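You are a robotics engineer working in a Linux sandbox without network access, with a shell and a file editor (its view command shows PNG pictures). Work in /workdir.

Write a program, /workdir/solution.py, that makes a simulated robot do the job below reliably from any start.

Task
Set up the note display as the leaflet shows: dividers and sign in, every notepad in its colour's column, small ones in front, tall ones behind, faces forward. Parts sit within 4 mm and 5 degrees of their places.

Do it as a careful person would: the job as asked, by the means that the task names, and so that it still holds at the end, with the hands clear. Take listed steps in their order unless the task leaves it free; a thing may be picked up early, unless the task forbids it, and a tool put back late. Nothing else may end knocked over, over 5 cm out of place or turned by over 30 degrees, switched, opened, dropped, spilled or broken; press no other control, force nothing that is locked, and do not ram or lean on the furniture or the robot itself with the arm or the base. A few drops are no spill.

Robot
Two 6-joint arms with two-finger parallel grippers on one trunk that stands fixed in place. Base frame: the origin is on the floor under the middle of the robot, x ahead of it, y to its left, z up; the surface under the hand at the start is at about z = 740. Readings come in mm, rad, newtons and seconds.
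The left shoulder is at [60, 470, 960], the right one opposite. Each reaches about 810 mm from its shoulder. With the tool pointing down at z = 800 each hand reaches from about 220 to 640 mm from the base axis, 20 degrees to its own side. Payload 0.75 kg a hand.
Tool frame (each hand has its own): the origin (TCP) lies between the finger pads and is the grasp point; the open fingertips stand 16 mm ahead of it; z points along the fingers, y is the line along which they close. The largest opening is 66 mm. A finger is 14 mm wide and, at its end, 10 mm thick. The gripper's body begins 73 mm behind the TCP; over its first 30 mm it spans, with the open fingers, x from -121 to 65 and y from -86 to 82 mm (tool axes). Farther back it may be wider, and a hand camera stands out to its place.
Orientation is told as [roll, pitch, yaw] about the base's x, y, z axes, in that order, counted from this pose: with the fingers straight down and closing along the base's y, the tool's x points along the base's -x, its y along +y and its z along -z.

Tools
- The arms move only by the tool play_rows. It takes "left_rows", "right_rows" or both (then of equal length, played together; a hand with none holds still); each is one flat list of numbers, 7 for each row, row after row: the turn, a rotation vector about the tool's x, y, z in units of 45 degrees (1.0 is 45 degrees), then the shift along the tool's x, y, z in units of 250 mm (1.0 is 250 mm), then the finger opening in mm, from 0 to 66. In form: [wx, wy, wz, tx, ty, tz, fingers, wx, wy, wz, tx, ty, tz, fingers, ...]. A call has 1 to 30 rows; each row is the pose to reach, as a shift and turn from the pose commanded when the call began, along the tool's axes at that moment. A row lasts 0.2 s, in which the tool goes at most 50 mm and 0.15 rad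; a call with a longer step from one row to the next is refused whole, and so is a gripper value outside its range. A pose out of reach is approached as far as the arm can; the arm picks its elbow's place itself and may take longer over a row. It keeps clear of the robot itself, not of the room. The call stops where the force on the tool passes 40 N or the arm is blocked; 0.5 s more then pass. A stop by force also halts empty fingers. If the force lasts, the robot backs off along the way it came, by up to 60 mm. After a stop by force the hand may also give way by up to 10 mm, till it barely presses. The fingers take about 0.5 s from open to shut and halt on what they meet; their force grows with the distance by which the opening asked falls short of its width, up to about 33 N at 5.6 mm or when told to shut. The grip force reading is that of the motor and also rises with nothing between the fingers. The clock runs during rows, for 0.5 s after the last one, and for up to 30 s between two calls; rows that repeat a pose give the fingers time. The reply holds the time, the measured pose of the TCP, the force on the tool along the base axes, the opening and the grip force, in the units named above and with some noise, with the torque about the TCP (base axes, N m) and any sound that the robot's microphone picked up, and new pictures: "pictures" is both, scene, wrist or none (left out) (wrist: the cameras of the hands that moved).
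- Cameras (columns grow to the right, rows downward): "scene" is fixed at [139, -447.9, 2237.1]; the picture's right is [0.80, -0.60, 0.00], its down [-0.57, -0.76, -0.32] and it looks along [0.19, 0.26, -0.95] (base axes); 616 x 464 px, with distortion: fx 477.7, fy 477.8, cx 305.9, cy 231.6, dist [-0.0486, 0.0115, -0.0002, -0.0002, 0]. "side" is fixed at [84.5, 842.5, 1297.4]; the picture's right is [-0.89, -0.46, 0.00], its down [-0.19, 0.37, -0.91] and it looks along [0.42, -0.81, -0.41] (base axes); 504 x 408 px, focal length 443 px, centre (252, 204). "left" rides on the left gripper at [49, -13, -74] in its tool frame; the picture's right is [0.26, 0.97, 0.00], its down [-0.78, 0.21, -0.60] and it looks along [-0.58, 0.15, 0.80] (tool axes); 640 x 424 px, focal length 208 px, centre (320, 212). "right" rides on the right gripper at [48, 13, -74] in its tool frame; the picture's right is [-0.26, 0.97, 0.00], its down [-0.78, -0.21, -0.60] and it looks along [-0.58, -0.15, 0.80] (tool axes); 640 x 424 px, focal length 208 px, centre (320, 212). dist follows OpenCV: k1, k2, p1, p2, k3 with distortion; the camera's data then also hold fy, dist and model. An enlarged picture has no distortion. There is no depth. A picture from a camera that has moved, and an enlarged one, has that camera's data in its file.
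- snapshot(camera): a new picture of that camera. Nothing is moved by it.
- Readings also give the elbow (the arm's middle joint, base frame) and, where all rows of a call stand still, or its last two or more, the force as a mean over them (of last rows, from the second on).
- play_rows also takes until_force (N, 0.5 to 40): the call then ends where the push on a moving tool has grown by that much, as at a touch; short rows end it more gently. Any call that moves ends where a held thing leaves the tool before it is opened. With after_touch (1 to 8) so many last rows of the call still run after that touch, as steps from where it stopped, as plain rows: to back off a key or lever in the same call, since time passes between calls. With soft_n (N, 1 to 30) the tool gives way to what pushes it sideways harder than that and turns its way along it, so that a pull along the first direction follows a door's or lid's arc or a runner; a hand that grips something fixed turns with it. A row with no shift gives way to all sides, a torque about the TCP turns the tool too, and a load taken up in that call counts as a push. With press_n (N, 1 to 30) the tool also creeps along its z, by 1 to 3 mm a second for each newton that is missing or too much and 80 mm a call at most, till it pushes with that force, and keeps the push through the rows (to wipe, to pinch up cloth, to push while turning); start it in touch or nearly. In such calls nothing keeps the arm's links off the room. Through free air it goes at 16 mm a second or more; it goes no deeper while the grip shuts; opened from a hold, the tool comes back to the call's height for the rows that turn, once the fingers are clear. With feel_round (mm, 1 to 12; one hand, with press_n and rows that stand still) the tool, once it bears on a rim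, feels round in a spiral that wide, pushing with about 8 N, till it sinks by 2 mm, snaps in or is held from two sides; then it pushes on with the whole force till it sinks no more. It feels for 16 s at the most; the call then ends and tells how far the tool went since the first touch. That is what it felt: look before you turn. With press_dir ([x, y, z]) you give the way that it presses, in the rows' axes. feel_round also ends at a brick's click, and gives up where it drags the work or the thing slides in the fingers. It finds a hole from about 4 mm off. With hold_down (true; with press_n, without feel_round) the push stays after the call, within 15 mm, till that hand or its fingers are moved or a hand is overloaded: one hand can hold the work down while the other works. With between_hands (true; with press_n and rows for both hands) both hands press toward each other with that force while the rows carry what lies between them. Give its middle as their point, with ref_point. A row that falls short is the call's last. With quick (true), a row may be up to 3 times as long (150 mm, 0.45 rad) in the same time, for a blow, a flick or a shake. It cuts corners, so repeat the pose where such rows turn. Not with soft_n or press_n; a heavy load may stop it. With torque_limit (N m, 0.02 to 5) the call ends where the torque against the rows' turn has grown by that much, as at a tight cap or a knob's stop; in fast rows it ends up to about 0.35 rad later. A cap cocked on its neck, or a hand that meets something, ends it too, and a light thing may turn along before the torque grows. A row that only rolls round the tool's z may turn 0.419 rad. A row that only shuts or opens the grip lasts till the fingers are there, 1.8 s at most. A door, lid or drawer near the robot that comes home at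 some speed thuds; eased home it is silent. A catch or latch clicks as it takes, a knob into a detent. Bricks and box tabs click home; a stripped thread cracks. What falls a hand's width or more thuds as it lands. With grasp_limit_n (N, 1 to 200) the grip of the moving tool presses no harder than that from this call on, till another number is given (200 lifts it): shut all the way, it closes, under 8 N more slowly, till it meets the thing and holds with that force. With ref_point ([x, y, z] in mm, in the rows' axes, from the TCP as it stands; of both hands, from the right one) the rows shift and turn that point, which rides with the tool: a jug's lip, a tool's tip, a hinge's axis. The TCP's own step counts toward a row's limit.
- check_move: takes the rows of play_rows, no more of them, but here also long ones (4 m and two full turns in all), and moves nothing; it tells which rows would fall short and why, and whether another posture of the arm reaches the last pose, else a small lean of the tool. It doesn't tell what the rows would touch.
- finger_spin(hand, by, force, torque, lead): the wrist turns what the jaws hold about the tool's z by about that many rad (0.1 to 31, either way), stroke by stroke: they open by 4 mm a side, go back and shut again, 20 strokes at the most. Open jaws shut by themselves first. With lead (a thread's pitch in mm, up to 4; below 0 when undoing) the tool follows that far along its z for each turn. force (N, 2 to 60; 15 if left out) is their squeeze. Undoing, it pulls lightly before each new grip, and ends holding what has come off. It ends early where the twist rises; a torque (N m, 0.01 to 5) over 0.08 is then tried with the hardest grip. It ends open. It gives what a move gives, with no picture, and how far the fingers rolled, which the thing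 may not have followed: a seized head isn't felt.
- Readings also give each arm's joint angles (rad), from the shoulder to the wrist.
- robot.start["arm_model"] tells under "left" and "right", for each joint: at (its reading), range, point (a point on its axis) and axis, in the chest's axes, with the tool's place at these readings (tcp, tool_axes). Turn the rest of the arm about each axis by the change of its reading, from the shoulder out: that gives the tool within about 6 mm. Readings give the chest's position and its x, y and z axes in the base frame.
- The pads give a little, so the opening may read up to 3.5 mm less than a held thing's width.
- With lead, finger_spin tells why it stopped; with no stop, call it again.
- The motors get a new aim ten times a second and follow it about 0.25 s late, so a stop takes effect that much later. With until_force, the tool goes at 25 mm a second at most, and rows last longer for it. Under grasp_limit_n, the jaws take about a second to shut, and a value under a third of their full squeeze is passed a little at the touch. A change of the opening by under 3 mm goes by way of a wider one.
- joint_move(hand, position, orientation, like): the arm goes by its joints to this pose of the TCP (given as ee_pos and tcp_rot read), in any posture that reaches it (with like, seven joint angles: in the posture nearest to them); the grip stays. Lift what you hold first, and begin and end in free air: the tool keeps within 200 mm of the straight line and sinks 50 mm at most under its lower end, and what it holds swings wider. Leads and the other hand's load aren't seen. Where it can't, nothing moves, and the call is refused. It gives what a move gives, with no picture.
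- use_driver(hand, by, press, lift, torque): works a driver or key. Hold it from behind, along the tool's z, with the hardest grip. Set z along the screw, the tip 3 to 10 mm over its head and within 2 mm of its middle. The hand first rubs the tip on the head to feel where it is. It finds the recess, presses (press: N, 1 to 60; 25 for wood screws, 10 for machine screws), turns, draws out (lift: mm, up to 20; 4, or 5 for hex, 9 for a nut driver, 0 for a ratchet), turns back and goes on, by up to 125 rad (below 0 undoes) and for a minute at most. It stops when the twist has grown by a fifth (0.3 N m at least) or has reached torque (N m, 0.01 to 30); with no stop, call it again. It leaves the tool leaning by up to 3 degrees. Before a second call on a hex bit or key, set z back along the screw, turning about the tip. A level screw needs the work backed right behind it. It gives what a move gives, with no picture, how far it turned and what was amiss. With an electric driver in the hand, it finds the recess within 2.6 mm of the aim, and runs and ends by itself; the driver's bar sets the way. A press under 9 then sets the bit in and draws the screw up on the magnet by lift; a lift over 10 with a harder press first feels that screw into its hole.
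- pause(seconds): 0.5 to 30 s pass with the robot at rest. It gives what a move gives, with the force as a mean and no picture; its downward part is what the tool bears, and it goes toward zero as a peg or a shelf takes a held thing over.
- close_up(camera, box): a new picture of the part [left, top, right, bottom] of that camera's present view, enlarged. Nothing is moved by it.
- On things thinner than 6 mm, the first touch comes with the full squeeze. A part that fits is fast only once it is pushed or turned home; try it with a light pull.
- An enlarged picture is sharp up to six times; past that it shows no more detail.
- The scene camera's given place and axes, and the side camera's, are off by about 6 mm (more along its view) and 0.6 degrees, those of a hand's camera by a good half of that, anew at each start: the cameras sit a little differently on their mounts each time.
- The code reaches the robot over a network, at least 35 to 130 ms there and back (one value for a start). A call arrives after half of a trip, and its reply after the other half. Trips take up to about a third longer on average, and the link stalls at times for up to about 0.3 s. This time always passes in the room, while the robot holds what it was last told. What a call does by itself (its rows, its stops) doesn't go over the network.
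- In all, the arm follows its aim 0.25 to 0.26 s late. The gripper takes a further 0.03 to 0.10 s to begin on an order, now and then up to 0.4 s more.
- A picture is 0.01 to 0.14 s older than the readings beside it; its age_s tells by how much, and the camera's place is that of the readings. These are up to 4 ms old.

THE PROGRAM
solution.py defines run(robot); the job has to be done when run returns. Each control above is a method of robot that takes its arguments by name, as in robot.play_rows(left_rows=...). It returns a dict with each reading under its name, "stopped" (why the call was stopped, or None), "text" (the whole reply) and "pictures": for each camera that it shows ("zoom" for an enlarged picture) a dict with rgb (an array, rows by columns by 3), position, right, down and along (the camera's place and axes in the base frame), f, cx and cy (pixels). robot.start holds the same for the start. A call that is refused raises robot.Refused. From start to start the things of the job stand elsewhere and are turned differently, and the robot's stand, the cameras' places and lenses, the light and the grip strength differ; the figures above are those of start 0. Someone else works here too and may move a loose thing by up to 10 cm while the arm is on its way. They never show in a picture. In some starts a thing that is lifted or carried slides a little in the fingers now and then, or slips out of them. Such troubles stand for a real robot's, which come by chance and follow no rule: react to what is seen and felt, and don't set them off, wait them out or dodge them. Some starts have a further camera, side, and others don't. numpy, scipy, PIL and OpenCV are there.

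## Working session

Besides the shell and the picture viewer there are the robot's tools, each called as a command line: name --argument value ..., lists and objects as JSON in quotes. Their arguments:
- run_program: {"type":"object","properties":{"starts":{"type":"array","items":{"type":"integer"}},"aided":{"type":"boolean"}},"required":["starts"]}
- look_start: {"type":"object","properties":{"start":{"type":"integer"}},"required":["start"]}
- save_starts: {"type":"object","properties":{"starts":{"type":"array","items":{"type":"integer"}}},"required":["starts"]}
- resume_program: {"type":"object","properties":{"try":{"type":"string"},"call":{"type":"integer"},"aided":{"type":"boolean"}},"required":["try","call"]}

Start 0 reads:
clock: 0.0
left_ee_pos: [347.9, 66.2, 1038.6]
left_tcp_rot: [0.012, 0.009, 0.0]
left_ft_force: [0.8, 0.2, 0.5]
left_ft_torque: [0.01, -0.01, -0.01]
left_opening: 66.2
left_finger_force: 0.0
left_joint angles: [0.951, 0.529, 0.0, 0.876, 0.0, 1.752, 0.949]
left_elbow: [181.1, 303.5, 1190.2]
right_ee_pos: [341.2, -242.1, 1090.2]
right_tcp_rot: [-0.008, 0.007, 0.002]
right_ft_force: [0.5, 0.0, 0.5]
right_ft_torque: [0.0, 0.0, 0.02]
right_opening: 66.0
right_finger_force: 0.0
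right_joint angles: [0.681, 0.021, 0.0, 1.447, -0.002, 1.686, 0.679]
right_elbow: [112.8, -433.0, 1257.9]
chest position: [-0.1, -0.1, 960.0]
chest axes: [[1.0, 0.0004, 0.0], [-0.0004, 1.0, 0.0], [0.0, 0.0, 1.0]]
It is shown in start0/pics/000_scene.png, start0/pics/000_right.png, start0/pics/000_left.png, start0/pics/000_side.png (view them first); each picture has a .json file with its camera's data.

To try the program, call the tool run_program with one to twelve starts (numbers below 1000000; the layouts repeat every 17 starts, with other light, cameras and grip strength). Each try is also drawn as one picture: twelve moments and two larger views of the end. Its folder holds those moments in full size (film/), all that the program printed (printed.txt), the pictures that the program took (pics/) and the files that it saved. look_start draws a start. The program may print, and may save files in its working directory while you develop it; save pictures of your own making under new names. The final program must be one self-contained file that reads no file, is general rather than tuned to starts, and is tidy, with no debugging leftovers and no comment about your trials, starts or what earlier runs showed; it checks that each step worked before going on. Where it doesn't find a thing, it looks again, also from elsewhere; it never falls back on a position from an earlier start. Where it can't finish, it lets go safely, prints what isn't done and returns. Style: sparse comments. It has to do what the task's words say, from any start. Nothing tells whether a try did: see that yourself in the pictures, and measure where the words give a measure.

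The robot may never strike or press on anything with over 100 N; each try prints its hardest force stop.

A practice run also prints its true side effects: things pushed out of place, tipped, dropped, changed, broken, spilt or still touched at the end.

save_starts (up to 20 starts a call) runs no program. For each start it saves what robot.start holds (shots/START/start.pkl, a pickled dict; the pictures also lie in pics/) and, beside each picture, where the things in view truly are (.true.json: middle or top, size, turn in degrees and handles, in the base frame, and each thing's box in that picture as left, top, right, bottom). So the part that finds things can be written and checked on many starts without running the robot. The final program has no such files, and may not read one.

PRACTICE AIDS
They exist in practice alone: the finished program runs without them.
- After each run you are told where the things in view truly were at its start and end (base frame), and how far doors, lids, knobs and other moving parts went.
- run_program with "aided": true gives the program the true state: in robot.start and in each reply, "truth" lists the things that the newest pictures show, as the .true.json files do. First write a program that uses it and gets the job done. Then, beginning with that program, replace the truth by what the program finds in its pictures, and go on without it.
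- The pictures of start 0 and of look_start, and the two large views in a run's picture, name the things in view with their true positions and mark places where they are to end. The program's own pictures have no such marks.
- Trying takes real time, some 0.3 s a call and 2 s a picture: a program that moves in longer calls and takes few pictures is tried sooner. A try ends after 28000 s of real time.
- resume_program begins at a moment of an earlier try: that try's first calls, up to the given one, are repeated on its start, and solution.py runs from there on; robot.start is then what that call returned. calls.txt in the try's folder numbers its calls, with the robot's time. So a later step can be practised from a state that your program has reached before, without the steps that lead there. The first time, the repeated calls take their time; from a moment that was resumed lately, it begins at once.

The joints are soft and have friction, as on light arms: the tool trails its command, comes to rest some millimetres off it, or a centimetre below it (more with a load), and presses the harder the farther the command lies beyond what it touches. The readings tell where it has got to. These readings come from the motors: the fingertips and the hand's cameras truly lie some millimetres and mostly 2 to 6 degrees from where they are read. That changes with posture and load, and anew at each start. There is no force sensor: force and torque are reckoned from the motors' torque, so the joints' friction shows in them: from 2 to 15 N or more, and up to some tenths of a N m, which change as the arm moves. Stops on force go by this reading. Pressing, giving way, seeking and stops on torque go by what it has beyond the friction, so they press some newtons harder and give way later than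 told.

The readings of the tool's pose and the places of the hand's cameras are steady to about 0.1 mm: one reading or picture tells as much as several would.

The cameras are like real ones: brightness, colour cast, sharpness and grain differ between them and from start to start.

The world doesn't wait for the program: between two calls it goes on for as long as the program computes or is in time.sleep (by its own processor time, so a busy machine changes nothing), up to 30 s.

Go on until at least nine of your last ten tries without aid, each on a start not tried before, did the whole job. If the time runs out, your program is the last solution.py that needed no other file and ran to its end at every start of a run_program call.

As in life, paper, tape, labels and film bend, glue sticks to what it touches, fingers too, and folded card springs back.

```bash
cd /workdir; ls -laR . | head -50; nproc; free -g; python3 -c "import cv2, numpy, scipy; print(cv2.__version__, numpy.__version__, scipy.__version__)"; for f in start0/pics/*.json; do echo $f; cat $f; echo; done
```

```text
.:
total 16
drwxr-xr-x  4 agent agent 4096 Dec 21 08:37 .
drwxr-xr-x 22 root  root  4096 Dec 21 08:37 ..
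drwxr-xr-x  2 agent agent 4096 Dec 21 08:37 pics
drwxr-xr-x  3 agent agent 4096 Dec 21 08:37 start0

./pics:
total 8
drwxr-xr-x 2 agent agent 4096 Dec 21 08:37 .
drwxr-xr-x 4 agent agent 4096 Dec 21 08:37 ..

./start0:
total 12
drwxr-xr-x 3 agent agent 4096 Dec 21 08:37 .
drwxr-xr-x 4 agent agent 4096 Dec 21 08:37 ..
drwxr-xr-x 2 agent agent 4096 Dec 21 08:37 pics

./start0/pics:
total 1372
drwxr-xr-x 2 agent agent   4096 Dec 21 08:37 .
drwxr-xr-x 3 agent agent   4096 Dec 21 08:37 ..
-rw-r--r-- 1 agent agent    191 Jan  1  1970 000_left.json
-rw-r--r-- 1 agent agent 370796 Jan  1  1970 000_left.png
-rw-r--r-- 1 agent agent    198 Jan  1  1970 000_right.json
-rw-r--r-- 1 agent agent 341987 Jan  1  1970 000_right.png
-rw-r--r-- 1 agent agent    276 Jan  1  1970 000_scene.json
-rw-r--r-- 1 agent agent 382977 Jan  1  1970 000_scene.png
-rw-r--r-- 1 agent agent    196 Jan  1  1970 000_side.json
-rw-r--r-- 1 agent agent 276683 Jan  1  1970 000_side.png
2
               total        used        free      shared  buff/cache   available
Mem:               3           0           3           0           0           3
Swap:              0           0           0
4.12.0 2.3.5 1.16.1
start0/pics/000_left.json
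{"position": [299.8, 52.6, 1113.3], "right": [-0.256, 0.9666, 0.0137], "down": [0.78, 0.1981, 0.5935], "along": [0.571, 0.1625, -0.8047], "f": 208.2, "cx": 320.0, "cy": 212.0, "age_s": 0.032}
start0/pics/000_right.json
{"position": [293.6, -229.0, 1163.4], "right": [0.2537, 0.9672, -0.0094], "down": [0.7802, -0.1989, 0.593], "along": [0.5718, -0.1578, -0.8051], "f": 208.2, "cx": 320.0, "cy": 212.0, "age_s": 0.035}
start0/pics/000_scene.json
{"position": [139.0, -447.9, 2237.1], "right": [0.8017, -0.5977, 0.0], "down": [-0.5658, -0.759, -0.3222], "along": [0.1926, 0.2583, -0.9467], "f": 477.7, "cx": 305.9, "cy": 231.6, "fy": 477.8, "dist": [-0.0486, 0.0115, -0.0002, -0.0002, 0], "model": "radial", "age_s": 0.082}
start0/pics/000_side.json
{"position": [84.5, 842.5, 1297.4], "right": [-0.8892, -0.4576, 0.0], "down": [-0.1896, 0.3685, -0.9101], "along": [0.4164, -0.8092, -0.4144], "f": 442.9, "cx": 252.0, "cy": 204.0, "age_s": 0.079}
```

View /workdir/start0/pics/000_scene.png

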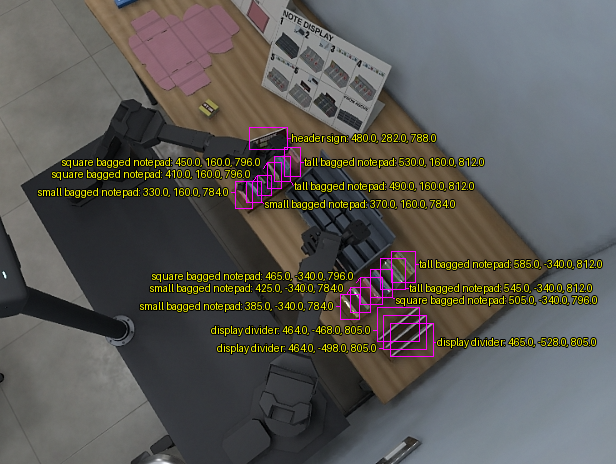

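View /workdir/start0/pics/000_right.png

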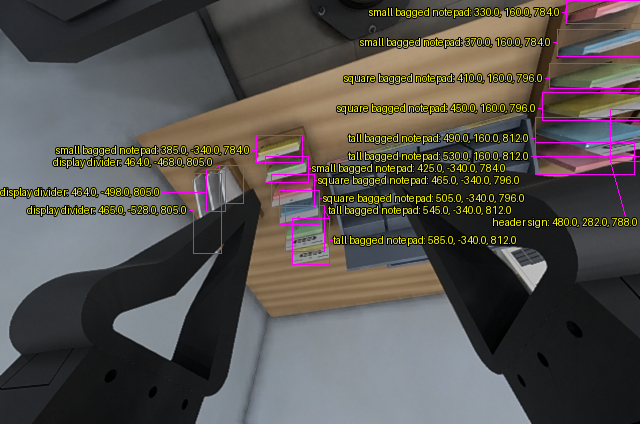

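View /workdir/start0/pics/000_left.png

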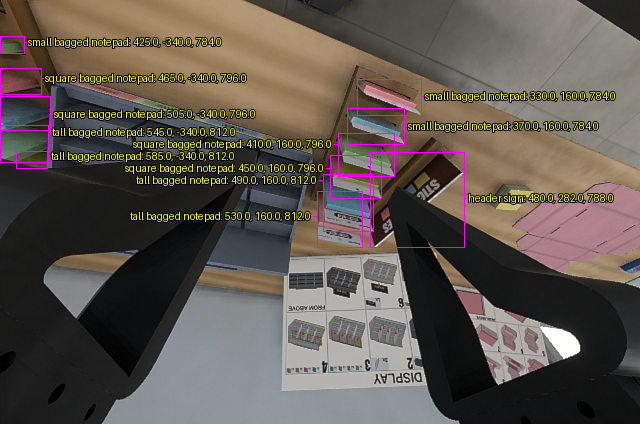

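View /workdir/start0/pics/000_side.png

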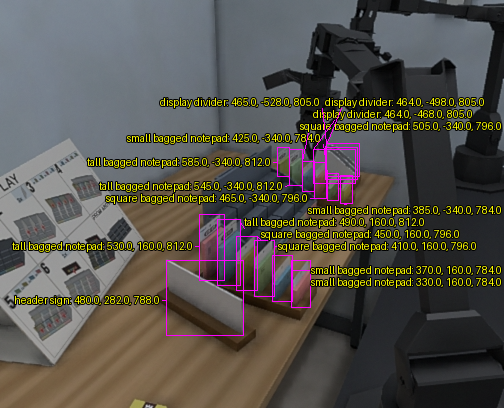

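save_starts --starts '[0,1,2,3,4,5,6,7,8,9,10,11,12,13,14,15,16]'

```text
shots/0: start.pkl, pics/000_scene.true.json, pics/000_right.true.json, pics/000_left.true.json, pics/000_side.true.json
shots/1: start.pkl, pics/000_scene.true.json, pics/000_right.true.json, pics/000_left.true.json, pics/000_side.true.json
shots/2: start.pkl, pics/000_scene.true.json, pics/000_right.true.json, pics/000_left.true.json, pics/000_side.true.json
shots/3: start.pkl, pics/000_scene.true.json, pics/000_right.true.json, pics/000_left.true.json, pics/000_side.true.json
shots/4: start.pkl, pics/000_scene.true.json, pics/000_right.true.json, pics/000_left.true.json, pics/000_side.true.json
shots/5: start.pkl, pics/000_scene.true.json, pics/000_right.true.json, pics/000_left.true.json, pics/000_side.true.json
shots/6: start.pkl, pics/000_scene.true.json, pics/000_right.true.json, pics/000_left.true.json, pics/000_side.true.json
shots/7: start.pkl, pics/000_scene.true.json, pics/000_right.true.json, pics/000_left.true.json, pics/000_side.true.json
shots/8: start.pkl, pics/000_scene.true.json, pics/000_right.true.json, pics/000_left.true.json, pics/000_side.true.json
shots/9: start.pkl, pics/000_scene.true.json, pics/000_right.true.json, pics/000_left.true.json, pics/000_side.true.json
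shots/10: start.pkl, pics/000_scene.true.json, pics/000_right.true.json, pics/000_left.true.json, pics/000_side.true.json
shots/11: start.pkl, pics/000_scene.true.json, pics/000_right.true.json, pics/000_left.true.json, pics/000_side.true.json
shots/12: start.pkl, pics/000_scene.true.json, pics/000_right.true.json, pics/000_left.true.json, pics/000_side.true.json
shots/13: start.pkl, pics/000_scene.true.json, pics/000_right.true.json, pics/000_left.true.json, pics/000_side.true.json
shots/14: start.pkl, pics/000_scene.true.json, pics/000_right.true.json, pics/000_left.true.json, pics/000_side.true.json
shots/15: start.pkl, pics/000_scene.true.json, pics/000_right.true.json, pics/000_left.true.json, pics/000_side.true.json
shots/16: start.pkl, pics/000_scene.true.json, pics/000_right.true.json, pics/000_left.true.json, pics/000_side.true.json
```

```bash
cd /workdir; ls -R shots | head -40; cat shots/0/pics/*scene.true.json
```

```text
shots:
0
1
10
11
12
13
14
15
16
2
3
4
5
6
7
8
9

shots/0:
pics
start.pkl

shots/0/pics:
000_left.json
000_left.png
000_left.true.json
000_right.json
000_right.png
000_right.true.json
000_scene.json
000_scene.png
000_scene.true.json
000_side.json
000_side.png
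000_side.true.json

shots/1:
pics
start.pkl
{"time_s": 0.0, "things": [{"name": "small bagged notepad", "centre": [330.0, 160.0, 784.0], "size": [79.0, 10.0, 75.0], "yaw": -90.0, "tilt": 0, "foot_top_z": [746.0, 821.0], "box": [235, 181, 252, 208]}, {"name": "small bagged notepad", "centre": [370.0, 160.0, 784.0], "size": [79.0, 10.0, 75.0], "yaw": -90.0, "tilt": 0, "foot_top_z": [746.0, 821.0], "box": [246, 181, 261, 202]}, {"name": "square bagged notepad", "centre": [410.0, 160.0, 796.0], "size": [79.0, 10.0, 100.0], "yaw": -90.0, "tilt": 0, "foot_top_z": [746.0, 846.0], "box": [257, 175, 271, 195]}, {"name": "square bagged notepad", "centre": [450.0, 160.0, 796.0], "size": [79.0, 10.0, 100.0], "yaw": -90.0, "tilt": 0, "foot_top_z": [746.0, 846.0], "box": [267, 162, 281, 188]}, {"name": "tall bagged notepad", "centre": [490.0, 160.0, 812.0], "size": [79.0, 10.0, 132.0], "yaw": -90.0, "tilt": 0, "foot_top_z": [746.0, 878.0], "box": [274, 156, 290, 181]}, {"name": "tall bagged notepad", "centre": [530.0, 160.0, 812.0], "size": [79.0, 10.0, 132.0], "yaw": -90.0, "tilt": 0, "foot_top_z": [746.0, 878.0], "box": [284, 147, 300, 176]}, {"name": "small bagged notepad", "centre": [385.0, -340.0, 784.0], "size": [79.0, 10.0, 75.0], "yaw": -90.0, "tilt": 0, "foot_top_z": [746.0, 821.0], "box": [340, 294, 359, 319]}, {"name": "small bagged notepad", "centre": [425.0, -340.0, 784.0], "size": [79.0, 10.0, 75.0], "yaw": -90.0, "tilt": 0, "foot_top_z": [746.0, 821.0], "box": [350, 287, 370, 312]}, {"name": "square bagged notepad", "centre": [465.0, -340.0, 796.0], "size": [79.0, 10.0, 100.0], "yaw": -90.0, "tilt": 0, "foot_top_z": [746.0, 846.0], "box": [360, 277, 382, 304]}, {"name": "square bagged notepad", "centre": [505.0, -340.0, 796.0], "size": [79.0, 10.0, 100.0], "yaw": -90.0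, "tilt": 0, "foot_top_z": [746.0, 846.0], "box": [370, 269, 392, 297]}, {"name": "tall bagged notepad", "centre": [545.0, -340.0, 812.0], "size": [79.0, 10.0, 132.0], "yaw": -90.0, "tilt": 0, "foot_top_z": [746.0, 878.0], "box": [380, 258, 405, 289]}, {"name": "tall bagged notepad", "centre": [585.0, -340.0, 812.0], "size": [79.0, 10.0, 132.0], "yaw": -90.0, "tilt": 0, "foot_top_z": [746.0, 878.0], "box": [391, 251, 415, 282]}, {"name": "display divider", "centre": [464.0, -468.0, 805.0], "size": [5.0, 137.0, 118.0], "yaw": -89.0, "tilt": 0, "foot_top_z": [746.0, 864.0], "box": [377, 307, 419, 341]}, {"name": "display divider", "centre": [464.0, -498.0, 805.0], "size": [5.0, 137.0, 118.0], "yaw": -89.0, "tilt": 0, "foot_top_z": [746.0, 864.0], "box": [383, 315, 426, 349]}, {"name": "display divider", "centre": [465.0, -528.0, 805.0], "size": [5.0, 137.0, 118.0], "yaw": -89.0, "tilt": 0, "foot_top_z": [746.0, 864.0], "box": [390, 323, 433, 356]}, {"name": "header sign", "centre": [480.0, 282.0, 788.0], "size": [200.0, 4.0, 85.0], "yaw": -14.0, "tilt": 0, "foot_top_z": [746.0, 831.0], "box": [249, 127, 287, 149]}]}
```

```bash
cd /workdir; cat > /tmp/a.py <<'E'
import pickle, json, numpy as np
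s=pickle.load(open('shots/0/start.pkl','rb'))
for k,v in s.items():
    if k=='pictures':
        for c,p in v.items(): print(c,{a:(b if a!='rgb' else b.shape) for a,b in p.items()})
    else: print(k,':',v)
for i in range(17):
    s=pickle.load(open(f'shots/{i}/start.pkl','rb'))
    print(i, s['left_ee_pos'], s['right_ee_pos'], s['chest position'] if 'chest position' in s else '', s['pictures']['scene']['position'], s['pictures']['side']['position'])
    th={}
    for c in ['scene','side','left','right']:
        for t in json.load(open(f'shots/{i}/pics/000_{c}.true.json'))['things']:
            th[(t['name'],tuple(t['centre']))]=t
    for k,t in th.items(): print('   ',t['name'],t['centre'],t['size'],t['yaw'],t['tilt'], {a:b for a,b in t.items() if a not in('name','centre','size','yaw','tilt','foot_top_z','box')})
E
python3 /tmp/a.py
```

```text
stopped : None
text : clock: 0.0
left_ee_pos: [347.9, 66.2, 1038.6]
left_tcp_rot: [0.012, 0.009, 0.0]
left_ft_force: [0.8, 0.2, 0.5]
left_ft_torque: [0.01, -0.01, -0.01]
left_opening: 66.2
left_finger_force: 0.0
left_joint angles: [0.951, 0.529, 0.0, 0.876, 0.0, 1.752, 0.949]
left_elbow: [181.1, 303.5, 1190.2]
right_ee_pos: [341.2, -242.1, 1090.2]
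right_tcp_rot: [-0.008, 0.007, 0.002]
right_ft_force: [0.5, 0.0, 0.5]
right_ft_torque: [0.0, 0.0, 0.02]
right_opening: 66.0
right_finger_force: 0.0
right_joint angles: [0.681, 0.021, 0.0, 1.447, -0.002, 1.686, 0.679]
right_elbow: [112.8, -433.0, 1257.9]
chest position: [-0.1, -0.1, 960.0]
chest axes: [[1.0, 0.0004, 0.0], [-0.0004, 1.0, 0.0], [0.0, 0.0, 1.0]]
clock : 0.0
left_ee_pos : [347.9, 66.2, 1038.6]
left_tcp_rot : [0.012, 0.009, 0.0]
left_ft_force : [0.8, 0.2, 0.5]
left_ft_torque : [0.01, -0.01, -0.01]
left_opening : 66.2
left_finger_force : 0.0
left_joint angles : [0.951, 0.529, 0.0, 0.876, 0.0, 1.752, 0.949]
left_elbow : [181.1, 303.5, 1190.2]
right_ee_pos : [341.2, -242.1, 1090.2]
right_tcp_rot : [-0.008, 0.007, 0.002]
right_ft_force : [0.5, 0.0, 0.5]
right_ft_torque : [0.0, 0.0, 0.02]
right_opening : 66.0
right_finger_force : 0.0
right_joint angles : [0.681, 0.021, 0.0, 1.447, -0.002, 1.686, 0.679]
right_elbow : [112.8, -433.0, 1257.9]
chest position : [-0.1, -0.1, 960.0]
chest axes : [[1.0, 0.0004, 0.0], [-0.0004, 1.0, 0.0], [0.0, 0.0, 1.0]]
scene {'position': array([ 139. , -447.9, 2237.1]), 'right': array([ 0.8017, -0.5977,  0.    ]), 'down': array([-0.5658, -0.759 , -0.3222]), 'along': array([ 0.1926,  0.2583, -0.9467]), 'f': 477.7, 'cx': 305.9, 'cy': 231.6, 'fy': 477.8, 'dist': array([-0.0486,  0.0115, -0.0002, -0.0002,  0.    ]), 'model': 'radial', 'age_s': 0.082, 'rgb': (464, 616, 3)}
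right {'position': array([ 293.6, -229. , 1163.4]), 'right': array([ 0.2537,  0.9672, -0.0094]), 'down': array([ 0.7802, -0.1989,  0.593 ]), 'along': array([ 0.5718, -0.1578, -0.8051]), 'f': 208.2, 'cx': 320.0, 'cy': 212.0, 'age_s': 0.035, 'rgb': (424, 640, 3)}
left {'position': array([ 299.8,   52.6, 1113.3]), 'right': array([-0.256 ,  0.9666,  0.0137]), 'down': array([0.78  , 0.1981, 0.5935]), 'along': array([ 0.571 ,  0.1625, -0.8047]), 'f': 208.2, 'cx': 320.0, 'cy': 212.0, 'age_s': 0.032, 'rgb': (424, 640, 3)}
side {'position': array([  84.5,  842.5, 1297.4]), 'right': array([-0.8892, -0.4576,  0.    ]), 'down': array([-0.1896,  0.3685, -0.9101]), 'along': array([ 0.4164, -0.8092, -0.4144]), 'f': 442.9, 'cx': 252.0, 'cy': 204.0, 'age_s': 0.079, 'rgb': (408, 504, 3)}
arm_model : {'left': {'at': [0.95138, 0.52936, 0.0, 0.87581, 0.00052, 1.75144, 0.94963], 'range': [[-3.05433, 3.05433], [-1.81514, 1.22173], [0.0, 0.0], [0.03491, 3.10669], [-3.05433, 3.05433], [-1.8326, 2.19911], [-3.05433, 3.05433]], 'point': [[60.0, 470.0, -48.1], [60.0, 470.0, 0.0], [60.0, 470.0, 0.0], [177.8, 304.8, 228.9], [292.3, 144.2, 261.8], [349.5, 63.8, 278.3], [348.6, 65.1, 173.6]], 'axis': [[0.0, 0.0, -1.0], [0.8143, 0.5805, 0.0], [0.0, 0.0, 0.0], [0.8143, 0.5805, 0.0], [-0.5726, 0.8031, -0.1648], [0.8143, 0.5804, -0.0004], [0.0091, -0.012, 0.9999]], 'slides': [False, False, False, False, False, False, False], 'tcp': [347.8, 66.2, 78.6], 'tool_axes': [[-1.0, 0.001, 0.0083], [0.0011, 0.9999, 0.012], [-0.0083, 0.012, -0.9999]]}, 'right': {'at': [0.68138, 0.02025, 0.0, 1.44723, -0.00087, 1.68599, 0.67893], 'range': [[-3.05433, 3.05433], [-1.81514, 1.22173], [0.0, 0.0], [0.03491, 3.10669], [-3.05433, 3.05433], [-1.8326, 2.19911], [-3.05433, 3.05433]], 'point': [[60.0, -470.0, -48.0], [60.0, -470.0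, 0.0], [60.0, -470.0, 0.0], [111.0, -428.7, 298.7], [265.5, -303.4, 319.4], [342.7, -240.7, 329.7], [341.8, -241.6, 225.0]], 'axis': [[0.0, 0.0, 1.0], [-0.6299, 0.7767, 0.0], [0.0, 0.0, 0.0], [-0.6299, 0.7767, 0.0], [0.7725, 0.6265, 0.1032], [-0.6298, 0.7768, -0.0009], [-0.0085, -0.0081, -0.9999]], 'slides': [False, False, False, False, False, False, False], 'tcp': [341.1, -242.3, 130.0], 'tool_axes': [[-1.0, -0.0015, 0.0077], [-0.0016, 1.0, -0.0081], [-0.0077, -0.0081, -0.9999]]}}
0 [347.9, 66.2, 1038.6] [341.2, -242.1, 1090.2] [-0.1, -0.1, 960.0] [ 139.  -447.9 2237.1] [  84.5  842.5 1297.4]
    small bagged notepad [330.0, 160.0, 784.0] [79.0, 10.0, 75.0] -90.0 0 {}
    small bagged notepad [370.0, 160.0, 784.0] [79.0, 10.0, 75.0] -90.0 0 {}
    square bagged notepad [410.0, 160.0, 796.0] [79.0, 10.0, 100.0] -90.0 0 {}
    square bagged notepad [450.0, 160.0, 796.0] [79.0, 10.0, 100.0] -90.0 0 {}
    tall bagged notepad [490.0, 160.0, 812.0] [79.0, 10.0, 132.0] -90.0 0 {}
    tall bagged notepad [530.0, 160.0, 812.0] [79.0, 10.0, 132.0] -90.0 0 {}
    small bagged notepad [385.0, -340.0, 784.0] [79.0, 10.0, 75.0] -90.0 0 {}
    small bagged notepad [425.0, -340.0, 784.0] [79.0, 10.0, 75.0] -90.0 0 {}
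    square bagged notepad [465.0, -340.0, 796.0] [79.0, 10.0, 100.0] -90.0 0 {}
    square bagged notepad [505.0, -340.0, 796.0] [79.0, 10.0, 100.0] -90.0 0 {}
    tall bagged notepad [545.0, -340.0, 812.0] [79.0, 10.0, 132.0] -90.0 0 {}
    tall bagged notepad [585.0, -340.0, 812.0] [79.0, 10.0, 132.0] -90.0 0 {}
    display divider [464.0, -468.0, 805.0] [5.0, 137.0, 118.0] -89.0 0 {}
    display divider [464.0, -498.0, 805.0] [5.0, 137.0, 118.0] -89.0 0 {}
    display divider [465.0, -528.0, 805.0] [5.0, 137.0, 118.0] -89.0 0 {}
    header sign [480.0, 282.0, 788.0] [200.0, 4.0, 85.0] -14.0 0 {}
1 [289.4, 23.0, 1058.0] [414.3, -296.5, 1012.0] [0.0, -0.1, 960.2] [ 293.3 -316.1 1921.4] [ 635.1  812.7 1207.6]
    small bagged notepad [313.0, 113.0, 784.0] [79.0, 10.0, 75.0] -90.0 0 {}
    small bagged notepad [353.0, 113.0, 784.0] [79.0, 10.0, 75.0] -90.0 0 {}
    square bagged notepad [393.0, 112.0, 796.0] [79.0, 10.0, 100.0] -90.0 0 {}
    square bagged notepad [433.0, 112.0, 796.0] [79.0, 10.0, 100.0] -90.0 0 {}
    tall bagged notepad [473.0, 112.0, 812.0] [79.0, 10.0, 132.0] -90.0 0 {}
    tall bagged notepad [513.0, 112.0, 812.0] [79.0, 10.0, 132.0] -90.0 0 {}
    small bagged notepad [357.0, -400.0, 784.0] [79.0, 10.0, 75.0] -86.0 0 {}
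    small bagged notepad [397.0, -397.0, 784.0] [79.0, 10.0, 75.0] -86.0 0 {}
    square bagged notepad [437.0, -394.0, 796.0] [79.0, 10.0, 100.0] -86.0 0 {}
    square bagged notepad [477.0, -391.0, 796.0] [79.0, 10.0, 100.0] -86.0 0 {}
    tall bagged notepad [517.0, -388.0, 812.0] [79.0, 10.0, 132.0] -86.0 0 {}
    tall bagged notepad [557.0, -385.0, 812.0] [79.0, 10.0, 132.0] -86.0 0 {}
    display divider [414.0, -493.0, 805.0] [5.0, 137.0, 118.0] -94.0 0 {}
    display divider [412.0, -523.0, 805.0] [5.0, 137.0, 118.0] -94.0 0 {}
    display divider [409.0, -553.0, 805.0] [5.0, 137.0, 118.0] -94.0 0 {}
    header sign [445.0, 240.0, 788.0] [200.0, 4.0, 85.0] -3.0 0 {}
2 [398.6, 597.4, 972.6] [355.7, -354.4, 1029.3] [0.1, -0.1, 960.0] [ 473.3   28.4 2031.5] [-625.  1356.1 1629.2]
    small bagged notepad [374.0, 72.0, 784.0] [79.0, 10.0, 75.0] -89.0 0 {}
    small bagged notepad [414.0, 73.0, 784.0] [79.0, 10.0, 75.0] -89.0 0 {}
    square bagged notepad [454.0, 74.0, 796.0] [79.0, 10.0, 100.0] -89.0 0 {}
    square bagged notepad [494.0, 75.0, 796.0] [79.0, 10.0, 100.0] -89.0 0 {}
    tall bagged notepad [534.0, 76.0, 812.0] [79.0, 10.0, 132.0] -89.0 0 {}
    tall bagged notepad [574.0, 77.0, 812.0] [79.0, 10.0, 132.0] -89.0 0 {}
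    small bagged notepad [382.0, -445.0, 784.0] [79.0, 10.0, 75.0] -90.0 0 {}
    small bagged notepad [422.0, -445.0, 784.0] [79.0, 10.0, 75.0] -90.0 0 {}
    square bagged notepad [462.0, -445.0, 796.0] [79.0, 10.0, 100.0] -90.0 0 {}
    square bagged notepad [502.0, -445.0, 796.0] [79.0, 10.0, 100.0] -90.0 0 {}
    tall bagged notepad [542.0, -444.0, 812.0] [79.0, 10.0, 132.0] -90.0 0 {}
    tall bagged notepad [582.0, -444.0, 812.0] [79.0, 10.0, 132.0] -90.0 0 {}
    display divider [348.0, -553.0, 805.0] [5.0, 137.0, 118.0] -81.0 0 {}
    display divider [352.0, -582.0, 805.0] [5.0, 137.0, 118.0] -81.0 0 {}
    display divider [357.0, -612.0, 805.0] [5.0, 137.0, 118.0] -81.0 0 {}
    header sign [464.0, 225.0, 788.0] [200.0, 4.0, 85.0] -27.0 0 {}
3 [350.9, 45.2, 987.1] [308.7, -173.4, 1095.7] [-0.1, 0.1, 960.0] [ 184.6 -107.6 1925. ] [ 125.4  803.5 1241.3]
    small bagged notepad [396.0, 186.0, 784.0] [79.0, 10.0, 75.0] -96.0 0 {}
    small bagged notepad [436.0, 181.0, 784.0] [79.0, 10.0, 75.0] -96.0 0 {}
    square bagged notepad [475.0, 177.0, 796.0] [79.0, 10.0, 100.0] -96.0 0 {}
    square bagged notepad [515.0, 172.0, 796.0] [79.0, 10.0, 100.0] -96.0 0 {}
    tall bagged notepad [555.0, 168.0, 812.0] [79.0, 10.0, 132.0] -96.0 0 {}
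    tall bagged notepad [595.0, 163.0, 812.0] [79.0, 10.0, 132.0] -96.0 0 {}
    small bagged notepad [379.0, -353.0, 784.0] [79.0, 10.0, 75.0] -90.0 0 {}
    small bagged notepad [419.0, -353.0, 784.0] [79.0, 10.0, 75.0] -90.0 0 {}
    square bagged notepad [459.0, -353.0, 796.0] [79.0, 10.0, 100.0] -90.0 0 {}
    square bagged notepad [499.0, -352.0, 796.0] [79.0, 10.0, 100.0] -90.0 0 {}
    tall bagged notepad [539.0, -352.0, 812.0] [79.0, 10.0, 132.0] -90.0 0 {}
    tall bagged notepad [579.0, -352.0, 812.0] [79.0, 10.0, 132.0] -90.0 0 {}
    display divider [581.0, -489.0, 805.0] [5.0, 137.0, 118.0] -125.0 0 {}
    display divider [564.0, -514.0, 805.0] [5.0, 137.0, 118.0] -125.0 0 {}
    display divider [546.0, -538.0, 805.0] [5.0, 137.0, 118.0] -125.0 0 {}
    header sign [490.0, 284.0, 788.0] [200.0, 4.0, 85.0] -3.0 0 {}
4 [351.3, 45.8, 988.0] [300.5, -187.1, 1081.6] [0.2, 0.2, 959.9] [ 715.1 -107.6 1948.8] [-339.  1610.7 1378. ]
    small bagged notepad [313.0, 175.0, 784.0] [79.0, 10.0, 75.0] -91.0 0 {}
    small bagged notepad [353.0, 174.0, 784.0] [79.0, 10.0, 75.0] -91.0 0 {}
    square bagged notepad [393.0, 173.0, 796.0] [79.0, 10.0, 100.0] -91.0 0 {}
    square bagged notepad [433.0, 172.0, 796.0] [79.0, 10.0, 100.0] -91.0 0 {}
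    tall bagged notepad [473.0, 171.0, 812.0] [79.0, 10.0, 132.0] -91.0 0 {}
    tall bagged notepad [513.0, 170.0, 812.0] [79.0, 10.0, 132.0] -91.0 0 {}
    small bagged notepad [314.0, -357.0, 784.0] [79.0, 10.0, 75.0] -84.0 0 {}
    small bagged notepad [354.0, -353.0, 784.0] [79.0, 10.0, 75.0] -84.0 0 {}
    square bagged notepad [394.0, -349.0, 796.0] [79.0, 10.0, 100.0] -84.0 0 {}
    square bagged notepad [434.0, -345.0, 796.0] [79.0, 10.0, 100.0] -84.0 0 {}
    tall bagged notepad [474.0, -341.0, 812.0] [79.0, 10.0, 132.0] -84.0 0 {}
    tall bagged notepad [513.0, -336.0, 812.0] [79.0, 10.0, 132.0] -84.0 0 {}
    display divider [469.0, -482.0, 805.0] [5.0, 137.0, 118.0] -63.0 0 {}
    display divider [483.0, -509.0, 805.0] [5.0, 137.0, 118.0] -63.0 0 {}
    display divider [497.0, -535.0, 805.0] [5.0, 137.0, 118.0] -63.0 0 {}
    header sign [373.0, 290.0, 788.0] [200.0, 4.0, 85.0] 2.0 0 {}
5 [352.6, 30.2, 987.5] [375.8, -367.2, 1014.3] [0.1, 0.2, 959.9] [ 462.8  214.2 2289.9] [-341.   527.5 1359.8]
    small bagged notepad [279.0, 129.0, 784.0] [79.0, 10.0, 75.0] -89.0 0 {}
    small bagged notepad [319.0, 130.0, 784.0] [79.0, 10.0, 75.0] -89.0 0 {}
    square bagged notepad [359.0, 131.0, 796.0] [79.0, 10.0, 100.0] -89.0 0 {}
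    square bagged notepad [399.0, 131.0, 796.0] [79.0, 10.0, 100.0] -89.0 0 {}
    tall bagged notepad [439.0, 132.0, 812.0] [79.0, 10.0, 132.0] -89.0 0 {}
    tall bagged notepad [479.0, 132.0, 812.0] [79.0, 10.0, 132.0] -89.0 0 {}
    small bagged notepad [299.0, -403.0, 784.0] [79.0, 10.0, 75.0] -87.0 0 {}
    small bagged notepad [339.0, -401.0, 784.0] [79.0, 10.0, 75.0] -87.0 0 {}
    square bagged notepad [378.0, -399.0, 796.0] [79.0, 10.0, 100.0] -87.0 0 {}
    square bagged notepad [418.0, -397.0, 796.0] [79.0, 10.0, 100.0] -87.0 0 {}
    tall bagged notepad [458.0, -396.0, 812.0] [79.0, 10.0, 132.0] -87.0 0 {}
    tall bagged notepad [498.0, -394.0, 812.0] [79.0, 10.0, 132.0] -87.0 0 {}
    display divider [446.0, -534.0, 805.0] [5.0, 137.0, 118.0] -99.0 0 {}
    display divider [441.0, -564.0, 805.0] [5.0, 137.0, 118.0] -99.0 0 {}
    display divider [437.0, -594.0, 805.0] [5.0, 137.0, 118.0] -99.0 0 {}
    header sign [378.0, 242.0, 788.0] [200.0, 4.0, 85.0] 1.0 0 {}
6 [344.2, 81.5, 988.2] [314.0, -164.5, 1045.3] [0.0, -0.1, 959.9] [ 612.9  154.3 2334.7] [ 181.1  975.1 1197.4]
    small bagged notepad [385.0, 159.0, 784.0] [79.0, 10.0, 75.0] -85.0 0 {}
    small bagged notepad [425.0, 162.0, 784.0] [79.0, 10.0, 75.0] -85.0 0 {}
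    square bagged notepad [464.0, 166.0, 796.0] [79.0, 10.0, 100.0] -85.0 0 {}
    square bagged notepad [504.0, 169.0, 796.0] [79.0, 10.0, 100.0] -85.0 0 {}
    tall bagged notepad [544.0, 172.0, 812.0] [79.0, 10.0, 132.0] -85.0 0 {}
    tall bagged notepad [584.0, 176.0, 812.0] [79.0, 10.0, 132.0] -85.0 0 {}
    small bagged notepad [363.0, -338.0, 784.0] [79.0, 10.0, 75.0] -89.0 0 {}
    small bagged notepad [403.0, -338.0, 784.0] [79.0, 10.0, 75.0] -89.0 0 {}
    square bagged notepad [443.0, -337.0, 796.0] [79.0, 10.0, 100.0] -89.0 0 {}
    square bagged notepad [483.0, -337.0, 796.0] [79.0, 10.0, 100.0] -89.0 0 {}
    tall bagged notepad [523.0, -336.0, 812.0] [79.0, 10.0, 132.0] -89.0 0 {}
    tall bagged notepad [563.0, -335.0, 812.0] [79.0, 10.0, 132.0] -89.0 0 {}
    display divider [602.0, -476.0, 805.0] [5.0, 137.0, 118.0] -101.0 0 {}
    display divider [597.0, -505.0, 805.0] [5.0, 137.0, 118.0] -101.0 0 {}
    display divider [591.0, -535.0, 805.0] [5.0, 137.0, 118.0] -101.0 0 {}
    header sign [511.0, 326.0, 788.0] [200.0, 4.0, 85.0] 7.0 0 {}
7 [342.4, 90.3, 1019.3] [307.1, -176.1, 1101.8] [-0.1, -0.1, 960.0] [ 538.2  230.7 1918.5] [  60.   906.8 1206.1]
    small bagged notepad [306.0, 172.0, 784.0] [79.0, 10.0, 75.0] -95.0 0 {}
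    small bagged notepad [346.0, 169.0, 784.0] [79.0, 10.0, 75.0] -95.0 0 {}
    square bagged notepad [386.0, 166.0, 796.0] [79.0, 10.0, 100.0] -95.0 0 {}
    square bagged notepad [426.0, 163.0, 796.0] [79.0, 10.0, 100.0] -95.0 0 {}
    tall bagged notepad [466.0, 159.0, 812.0] [79.0, 10.0, 132.0] -95.0 0 {}
    tall bagged notepad [506.0, 156.0, 812.0] [79.0, 10.0, 132.0] -95.0 0 {}
    small bagged notepad [370.0, -348.0, 784.0] [79.0, 10.0, 75.0] -87.0 0 {}
    small bagged notepad [410.0, -346.0, 784.0] [79.0, 10.0, 75.0] -87.0 0 {}
    square bagged notepad [449.0, -344.0, 796.0] [79.0, 10.0, 100.0] -87.0 0 {}
    square bagged notepad [489.0, -342.0, 796.0] [79.0, 10.0, 100.0] -87.0 0 {}
    tall bagged notepad [529.0, -341.0, 812.0] [79.0, 10.0, 132.0] -87.0 0 {}
    tall bagged notepad [569.0, -339.0, 812.0] [79.0, 10.0, 132.0] -87.0 0 {}
    display divider [385.0, -450.0, 805.0] [5.0, 137.0, 118.0] -84.0 0 {}
    display divider [388.0, -479.0, 805.0] [5.0, 137.0, 118.0] -84.0 0 {}
    display divider [391.0, -509.0, 805.0] [5.0, 137.0, 118.0] -84.0 0 {}
    header sign [394.0, 318.0, 788.0] [200.0, 4.0, 85.0] 12.0 0 {}
8 [345.5, 80.0, 1011.2] [309.0, -173.7, 1074.3] [-0.0, 0.1, 960.0] [ 624.6  197.1 1936.1] [ 202.5  939.5 1315.9]
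    small bagged notepad [349.0, 182.0, 784.0] [79.0, 10.0, 75.0] -91.0 0 {}
    small bagged notepad [389.0, 181.0, 784.0] [79.0, 10.0, 75.0] -91.0 0 {}
    square bagged notepad [429.0, 181.0, 796.0] [79.0, 10.0, 100.0] -91.0 0 {}
    square bagged notepad [469.0, 181.0, 796.0] [79.0, 10.0, 100.0] -91.0 0 {}
    tall bagged notepad [509.0, 180.0, 812.0] [79.0, 10.0, 132.0] -91.0 0 {}
    tall bagged notepad [549.0, 180.0, 812.0] [79.0, 10.0, 132.0] -91.0 0 {}
    small bagged notepad [405.0, -335.0, 784.0] [79.0, 10.0, 75.0] -94.0 0 {}
    small bagged notepad [445.0, -338.0, 784.0] [79.0, 10.0, 75.0] -94.0 0 {}
    square bagged notepad [485.0, -341.0, 796.0] [79.0, 10.0, 100.0] -94.0 0 {}
    square bagged notepad [525.0, -344.0, 796.0] [79.0, 10.0, 100.0] -94.0 0 {}
    tall bagged notepad [565.0, -347.0, 812.0] [79.0, 10.0, 132.0] -94.0 0 {}
    tall bagged notepad [605.0, -350.0, 812.0] [79.0, 10.0, 132.0] -94.0 0 {}
    display divider [522.0, -451.0, 805.0] [5.0, 137.0, 118.0] -86.0 0 {}
    display divider [524.0, -481.0, 805.0] [5.0, 137.0, 118.0] -86.0 0 {}
    display divider [526.0, -511.0, 805.0] [5.0, 137.0, 118.0] -86.0 0 {}
    header sign [478.0, 323.0, 788.0] [200.0, 4.0, 85.0] 4.0 0 {}
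9 [335.4, 114.0, 988.9] [293.9, -197.8, 1110.6] [0.0, -0.0, 960.2] [ 443.2  246.9 1985. ] [ 214.9 1020.8 1227.9]
    small bagged notepad [343.0, 175.0, 784.0] [79.0, 10.0, 75.0] -88.0 0 {}
    small bagged notepad [383.0, 176.0, 784.0] [79.0, 10.0, 75.0] -88.0 0 {}
    square bagged notepad [423.0, 178.0, 796.0] [79.0, 10.0, 100.0] -88.0 0 {}
    square bagged notepad [463.0, 179.0, 796.0] [79.0, 10.0, 100.0] -88.0 0 {}
    tall bagged notepad [503.0, 181.0, 812.0] [79.0, 10.0, 132.0] -88.0 0 {}
    tall bagged notepad [543.0, 182.0, 812.0] [79.0, 10.0, 132.0] -88.0 0 {}
    small bagged notepad [388.0, -347.0, 784.0] [79.0, 10.0, 75.0] -88.0 0 {}
    small bagged notepad [428.0, -346.0, 784.0] [79.0, 10.0, 75.0] -88.0 0 {}
    square bagged notepad [468.0, -344.0, 796.0] [79.0, 10.0, 100.0] -88.0 0 {}
    square bagged notepad [507.0, -342.0, 796.0] [79.0, 10.0, 100.0] -88.0 0 {}
    tall bagged notepad [547.0, -341.0, 812.0] [79.0, 10.0, 132.0] -88.0 0 {}
    tall bagged notepad [587.0, -339.0, 812.0] [79.0, 10.0, 132.0] -88.0 0 {}
    display divider [555.0, -446.0, 805.0] [5.0, 137.0, 118.0] -78.0 0 {}
    display divider [562.0, -475.0, 805.0] [5.0, 137.0, 118.0] -78.0 0 {}
    display divider [568.0, -504.0, 805.0] [5.0, 137.0, 118.0] -78.0 0 {}
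    header sign [465.0, 317.0, 788.0] [200.0, 4.0, 85.0] 10.0 0 {}
10 [353.9, 14.3, 986.5] [342.8, -329.3, 1044.5] [0.1, -0.0, 960.0] [ 684.5   -9.7 1914.1] [ 138.4  877.2 1247.6]
    small bagged notepad [316.0, 106.0, 784.0] [79.0, 10.0, 75.0] -90.0 0 {}
    small bagged notepad [356.0, 106.0, 784.0] [79.0, 10.0, 75.0] -90.0 0 {}
    square bagged notepad [396.0, 106.0, 796.0] [79.0, 10.0, 100.0] -90.0 0 {}
    square bagged notepad [436.0, 107.0, 796.0] [79.0, 10.0, 100.0] -90.0 0 {}
    tall bagged notepad [476.0, 107.0, 812.0] [79.0, 10.0, 132.0] -90.0 0 {}
    tall bagged notepad [516.0, 107.0, 812.0] [79.0, 10.0, 132.0] -90.0 0 {}
    small bagged notepad [318.0, -391.0, 784.0] [79.0, 10.0, 75.0] -95.0 0 {}
    small bagged notepad [358.0, -394.0, 784.0] [79.0, 10.0, 75.0] -95.0 0 {}
    square bagged notepad [398.0, -397.0, 796.0] [79.0, 10.0, 100.0] -95.0 0 {}
    square bagged notepad [438.0, -401.0, 796.0] [79.0, 10.0, 100.0] -95.0 0 {}
    tall bagged notepad [478.0, -404.0, 812.0] [79.0, 10.0, 132.0] -95.0 0 {}
    tall bagged notepad [518.0, -407.0, 812.0] [79.0, 10.0, 132.0] -95.0 0 {}
    display divider [354.0, -514.0, 805.0] [5.0, 137.0, 118.0] -88.0 0 {}
    display divider [355.0, -544.0, 805.0] [5.0, 137.0, 118.0] -88.0 0 {}
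    display divider [356.0, -574.0, 805.0] [5.0, 137.0, 118.0] -88.0 0 {}
    header sign [435.0, 268.0, 788.0] [200.0, 4.0, 85.0] -4.0 0 {}
11 [285.9, 49.4, 1062.8] [356.3, -219.4, 1024.4] [0.1, -0.1, 959.8] [ 499.4  -28.7 1999.2] [-698.   768.3 1218.8]
    small bagged notepad [361.0, 154.0, 784.0] [79.0, 10.0, 75.0] -86.0 0 {}
    small bagged notepad [401.0, 156.0, 784.0] [79.0, 10.0, 75.0] -86.0 0 {}
    square bagged notepad [441.0, 159.0, 796.0] [79.0, 10.0, 100.0] -86.0 0 {}
    square bagged notepad [481.0, 161.0, 796.0] [79.0, 10.0, 100.0] -86.0 0 {}
    tall bagged notepad [521.0, 164.0, 812.0] [79.0, 10.0, 132.0] -86.0 0 {}
    tall bagged notepad [561.0, 166.0, 812.0] [79.0, 10.0, 132.0] -86.0 0 {}
    small bagged notepad [403.0, -346.0, 784.0] [79.0, 10.0, 75.0] -87.0 0 {}
    small bagged notepad [443.0, -344.0, 784.0] [79.0, 10.0, 75.0] -87.0 0 {}
    square bagged notepad [483.0, -343.0, 796.0] [79.0, 10.0, 100.0] -87.0 0 {}
    square bagged notepad [523.0, -341.0, 796.0] [79.0, 10.0, 100.0] -87.0 0 {}
    tall bagged notepad [563.0, -339.0, 812.0] [79.0, 10.0, 132.0] -87.0 0 {}
    tall bagged notepad [603.0, -337.0, 812.0] [79.0, 10.0, 132.0] -87.0 0 {}
    display divider [435.0, -478.0, 805.0] [5.0, 137.0, 118.0] -127.0 0 {}
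    display divider [417.0, -502.0, 805.0] [5.0, 137.0, 118.0] -127.0 0 {}
    display divider [398.0, -526.0, 805.0] [5.0, 137.0, 118.0] -127.0 0 {}
    header sign [499.0, 274.0, 788.0] [200.0, 4.0, 85.0] 2.0 0 {}
12 [289.1, 17.0, 1039.3] [322.9, -266.4, 1084.8] [-0.2, 0.1, 959.9] [ 657.6   -6.6 1908.5] [-100.7 1090.1 1442.2]
    small bagged notepad [341.0, 117.0, 784.0] [79.0, 10.0, 75.0] -91.0 0 {}
    small bagged notepad [381.0, 116.0, 784.0] [79.0, 10.0, 75.0] -91.0 0 {}
    square bagged notepad [421.0, 115.0, 796.0] [79.0, 10.0, 100.0] -91.0 0 {}
    square bagged notepad [461.0, 114.0, 796.0] [79.0, 10.0, 100.0] -91.0 0 {}
    tall bagged notepad [501.0, 113.0, 812.0] [79.0, 10.0, 132.0] -91.0 0 {}
    tall bagged notepad [540.0, 113.0, 812.0] [79.0, 10.0, 132.0] -91.0 0 {}
    small bagged notepad [421.0, -398.0, 784.0] [79.0, 10.0, 75.0] -89.0 0 {}
    small bagged notepad [461.0, -397.0, 784.0] [79.0, 10.0, 75.0] -89.0 0 {}
    square bagged notepad [501.0, -396.0, 796.0] [79.0, 10.0, 100.0] -89.0 0 {}
    square bagged notepad [541.0, -395.0, 796.0] [79.0, 10.0, 100.0] -89.0 0 {}
    tall bagged notepad [581.0, -394.0, 812.0] [79.0, 10.0, 132.0] -89.0 0 {}
    tall bagged notepad [621.0, -393.0, 812.0] [79.0, 10.0, 132.0] -89.0 0 {}
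    display divider [393.0, -492.0, 805.0] [5.0, 137.0, 118.0] -94.0 0 {}
    display divider [391.0, -522.0, 805.0] [5.0, 137.0, 118.0] -94.0 0 {}
    display divider [389.0, -552.0, 805.0] [5.0, 137.0, 118.0] -94.0 0 {}
    header sign [404.0, 251.0, 788.0] [200.0, 4.0, 85.0] 0.0 0 {}
13 [349.6, 56.1, 987.5] [405.6, -301.0, 1040.3] [0.1, -0.1, 960.0] [ 238.9 -485.5 1871.4] [ 200.7  853.9 1136.2]
    small bagged notepad [313.0, 121.0, 784.0] [79.0, 10.0, 75.0] -93.0 0 {}
    small bagged notepad [353.0, 119.0, 784.0] [79.0, 10.0, 75.0] -93.0 0 {}
    square bagged notepad [393.0, 117.0, 796.0] [79.0, 10.0, 100.0] -93.0 0 {}
    square bagged notepad [433.0, 115.0, 796.0] [79.0, 10.0, 100.0] -93.0 0 {}
    tall bagged notepad [473.0, 113.0, 812.0] [79.0, 10.0, 132.0] -93.0 0 {}
    tall bagged notepad [513.0, 111.0, 812.0] [79.0, 10.0, 132.0] -93.0 0 {}
    small bagged notepad [348.0, -392.0, 784.0] [79.0, 10.0, 75.0] -93.0 0 {}
    small bagged notepad [388.0, -394.0, 784.0] [79.0, 10.0, 75.0] -93.0 0 {}
    square bagged notepad [428.0, -396.0, 796.0] [79.0, 10.0, 100.0] -93.0 0 {}
    square bagged notepad [468.0, -398.0, 796.0] [79.0, 10.0, 100.0] -93.0 0 {}
    tall bagged notepad [508.0, -401.0, 812.0] [79.0, 10.0, 132.0] -93.0 0 {}
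    tall bagged notepad [548.0, -403.0, 812.0] [79.0, 10.0, 132.0] -93.0 0 {}
    display divider [487.0, -497.0, 805.0] [5.0, 137.0, 118.0] -87.0 0 {}
    display divider [489.0, -527.0, 805.0] [5.0, 137.0, 118.0] -87.0 0 {}
    display divider [490.0, -557.0, 805.0] [5.0, 137.0, 118.0] -87.0 0 {}
    header sign [487.0, 251.0, 788.0] [200.0, 4.0, 85.0] 11.0 0 {}
14 [284.0, 59.3, 1052.4] [302.3, -185.9, 1117.8] [0.2, 0.1, 960.1] [ 268.4 -144.6 1953.4] [ 643.   982.8 1134.7]
    small bagged notepad [412.0, 181.0, 784.0] [79.0, 10.0, 75.0] -92.0 0 {}
    small bagged notepad [452.0, 180.0, 784.0] [79.0, 10.0, 75.0] -92.0 0 {}
    square bagged notepad [492.0, 178.0, 796.0] [79.0, 10.0, 100.0] -92.0 0 {}
    square bagged notepad [532.0, 176.0, 796.0] [79.0, 10.0, 100.0] -92.0 0 {}
    tall bagged notepad [572.0, 174.0, 812.0] [79.0, 10.0, 132.0] -92.0 0 {}
    tall bagged notepad [612.0, 173.0, 812.0] [79.0, 10.0, 132.0] -92.0 0 {}
    small bagged notepad [368.0, -335.0, 784.0] [79.0, 10.0, 75.0] -91.0 0 {}
    small bagged notepad [408.0, -335.0, 784.0] [79.0, 10.0, 75.0] -91.0 0 {}
    square bagged notepad [448.0, -336.0, 796.0] [79.0, 10.0, 100.0] -91.0 0 {}
    square bagged notepad [488.0, -337.0, 796.0] [79.0, 10.0, 100.0] -91.0 0 {}
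    tall bagged notepad [528.0, -337.0, 812.0] [79.0, 10.0, 132.0] -91.0 0 {}
    tall bagged notepad [568.0, -338.0, 812.0] [79.0, 10.0, 132.0] -91.0 0 {}
    display divider [535.0, -432.0, 805.0] [5.0, 137.0, 118.0] -91.0 0 {}
    display divider [534.0, -462.0, 805.0] [5.0, 137.0, 118.0] -91.0 0 {}
    display divider [533.0, -492.0, 805.0] [5.0, 137.0, 118.0] -91.0 0 {}
    header sign [487.0, 278.0, 788.0] [200.0, 4.0, 85.0] -1.0 0 {}
15 [340.5, 96.8, 988.6] [385.8, -229.5, 1013.7] [0.0, 0.1, 959.9] [ 395.  -477.  1848.9] [-329.7  443.2 1182.3]
    small bagged notepad [356.0, 165.0, 784.0] [79.0, 10.0, 75.0] -91.0 0 {}
    small bagged notepad [396.0, 164.0, 784.0] [79.0, 10.0, 75.0] -91.0 0 {}
    square bagged notepad [436.0, 163.0, 796.0] [79.0, 10.0, 100.0] -91.0 0 {}
    square bagged notepad [476.0, 162.0, 796.0] [79.0, 10.0, 100.0] -91.0 0 {}
    tall bagged notepad [516.0, 161.0, 812.0] [79.0, 10.0, 132.0] -91.0 0 {}
    tall bagged notepad [556.0, 160.0, 812.0] [79.0, 10.0, 132.0] -91.0 0 {}
    small bagged notepad [401.0, -357.0, 784.0] [79.0, 10.0, 75.0] -88.0 0 {}
    small bagged notepad [441.0, -356.0, 784.0] [79.0, 10.0, 75.0] -88.0 0 {}
    square bagged notepad [481.0, -355.0, 796.0] [79.0, 10.0, 100.0] -88.0 0 {}
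    square bagged notepad [521.0, -353.0, 796.0] [79.0, 10.0, 100.0] -88.0 0 {}
    tall bagged notepad [561.0, -352.0, 812.0] [79.0, 10.0, 132.0] -88.0 0 {}
    tall bagged notepad [601.0, -351.0, 812.0] [79.0, 10.0, 132.0] -88.0 0 {}
    display divider [514.0, -454.0, 805.0] [5.0, 137.0, 118.0] -78.0 0 {}
    display divider [520.0, -483.0, 805.0] [5.0, 137.0, 118.0] -78.0 0 {}
    display divider [527.0, -512.0, 805.0] [5.0, 137.0, 118.0] -78.0 0 {}
    header sign [534.0, 322.0, 788.0] [200.0, 4.0, 85.0] 3.0 0 {}
16 [342.1, 92.7, 1038.9] [342.2, -240.7, 1035.7] [0.1, -0.1, 960.1] [ 177.3 -329.4 1925.2] [   5.   818.1 1268.6]
    small bagged notepad [375.0, 177.0, 784.0] [79.0, 10.0, 75.0] -89.0 0 {}
    small bagged notepad [415.0, 178.0, 784.0] [79.0, 10.0, 75.0] -89.0 0 {}
    square bagged notepad [455.0, 179.0, 796.0] [79.0, 10.0, 100.0] -89.0 0 {}
    square bagged notepad [495.0, 179.0, 796.0] [79.0, 10.0, 100.0] -89.0 0 {}
    tall bagged notepad [535.0, 180.0, 812.0] [79.0, 10.0, 132.0] -89.0 0 {}
    tall bagged notepad [575.0, 181.0, 812.0] [79.0, 10.0, 132.0] -89.0 0 {}
    small bagged notepad [368.0, -356.0, 784.0] [79.0, 10.0, 75.0] -86.0 0 {}
    small bagged notepad [408.0, -353.0, 784.0] [79.0, 10.0, 75.0] -86.0 0 {}
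    square bagged notepad [448.0, -350.0, 796.0] [79.0, 10.0, 100.0] -86.0 0 {}
    square bagged notepad [487.0, -347.0, 796.0] [79.0, 10.0, 100.0] -86.0 0 {}
    tall bagged notepad [527.0, -344.0, 812.0] [79.0, 10.0, 132.0] -86.0 0 {}
    tall bagged notepad [567.0, -342.0, 812.0] [79.0, 10.0, 132.0] -86.0 0 {}
    display divider [612.0, -496.0, 805.0] [5.0, 137.0, 118.0] -128.0 0 {}
    display divider [594.0, -520.0, 805.0] [5.0, 137.0, 118.0] -128.0 0 {}
    display divider [576.0, -544.0, 805.0] [5.0, 137.0, 118.0] -128.0 0 {}
    header sign [504.0, 328.0, 788.0] [200.0, 4.0, 85.0] 9.0 0 {}
```

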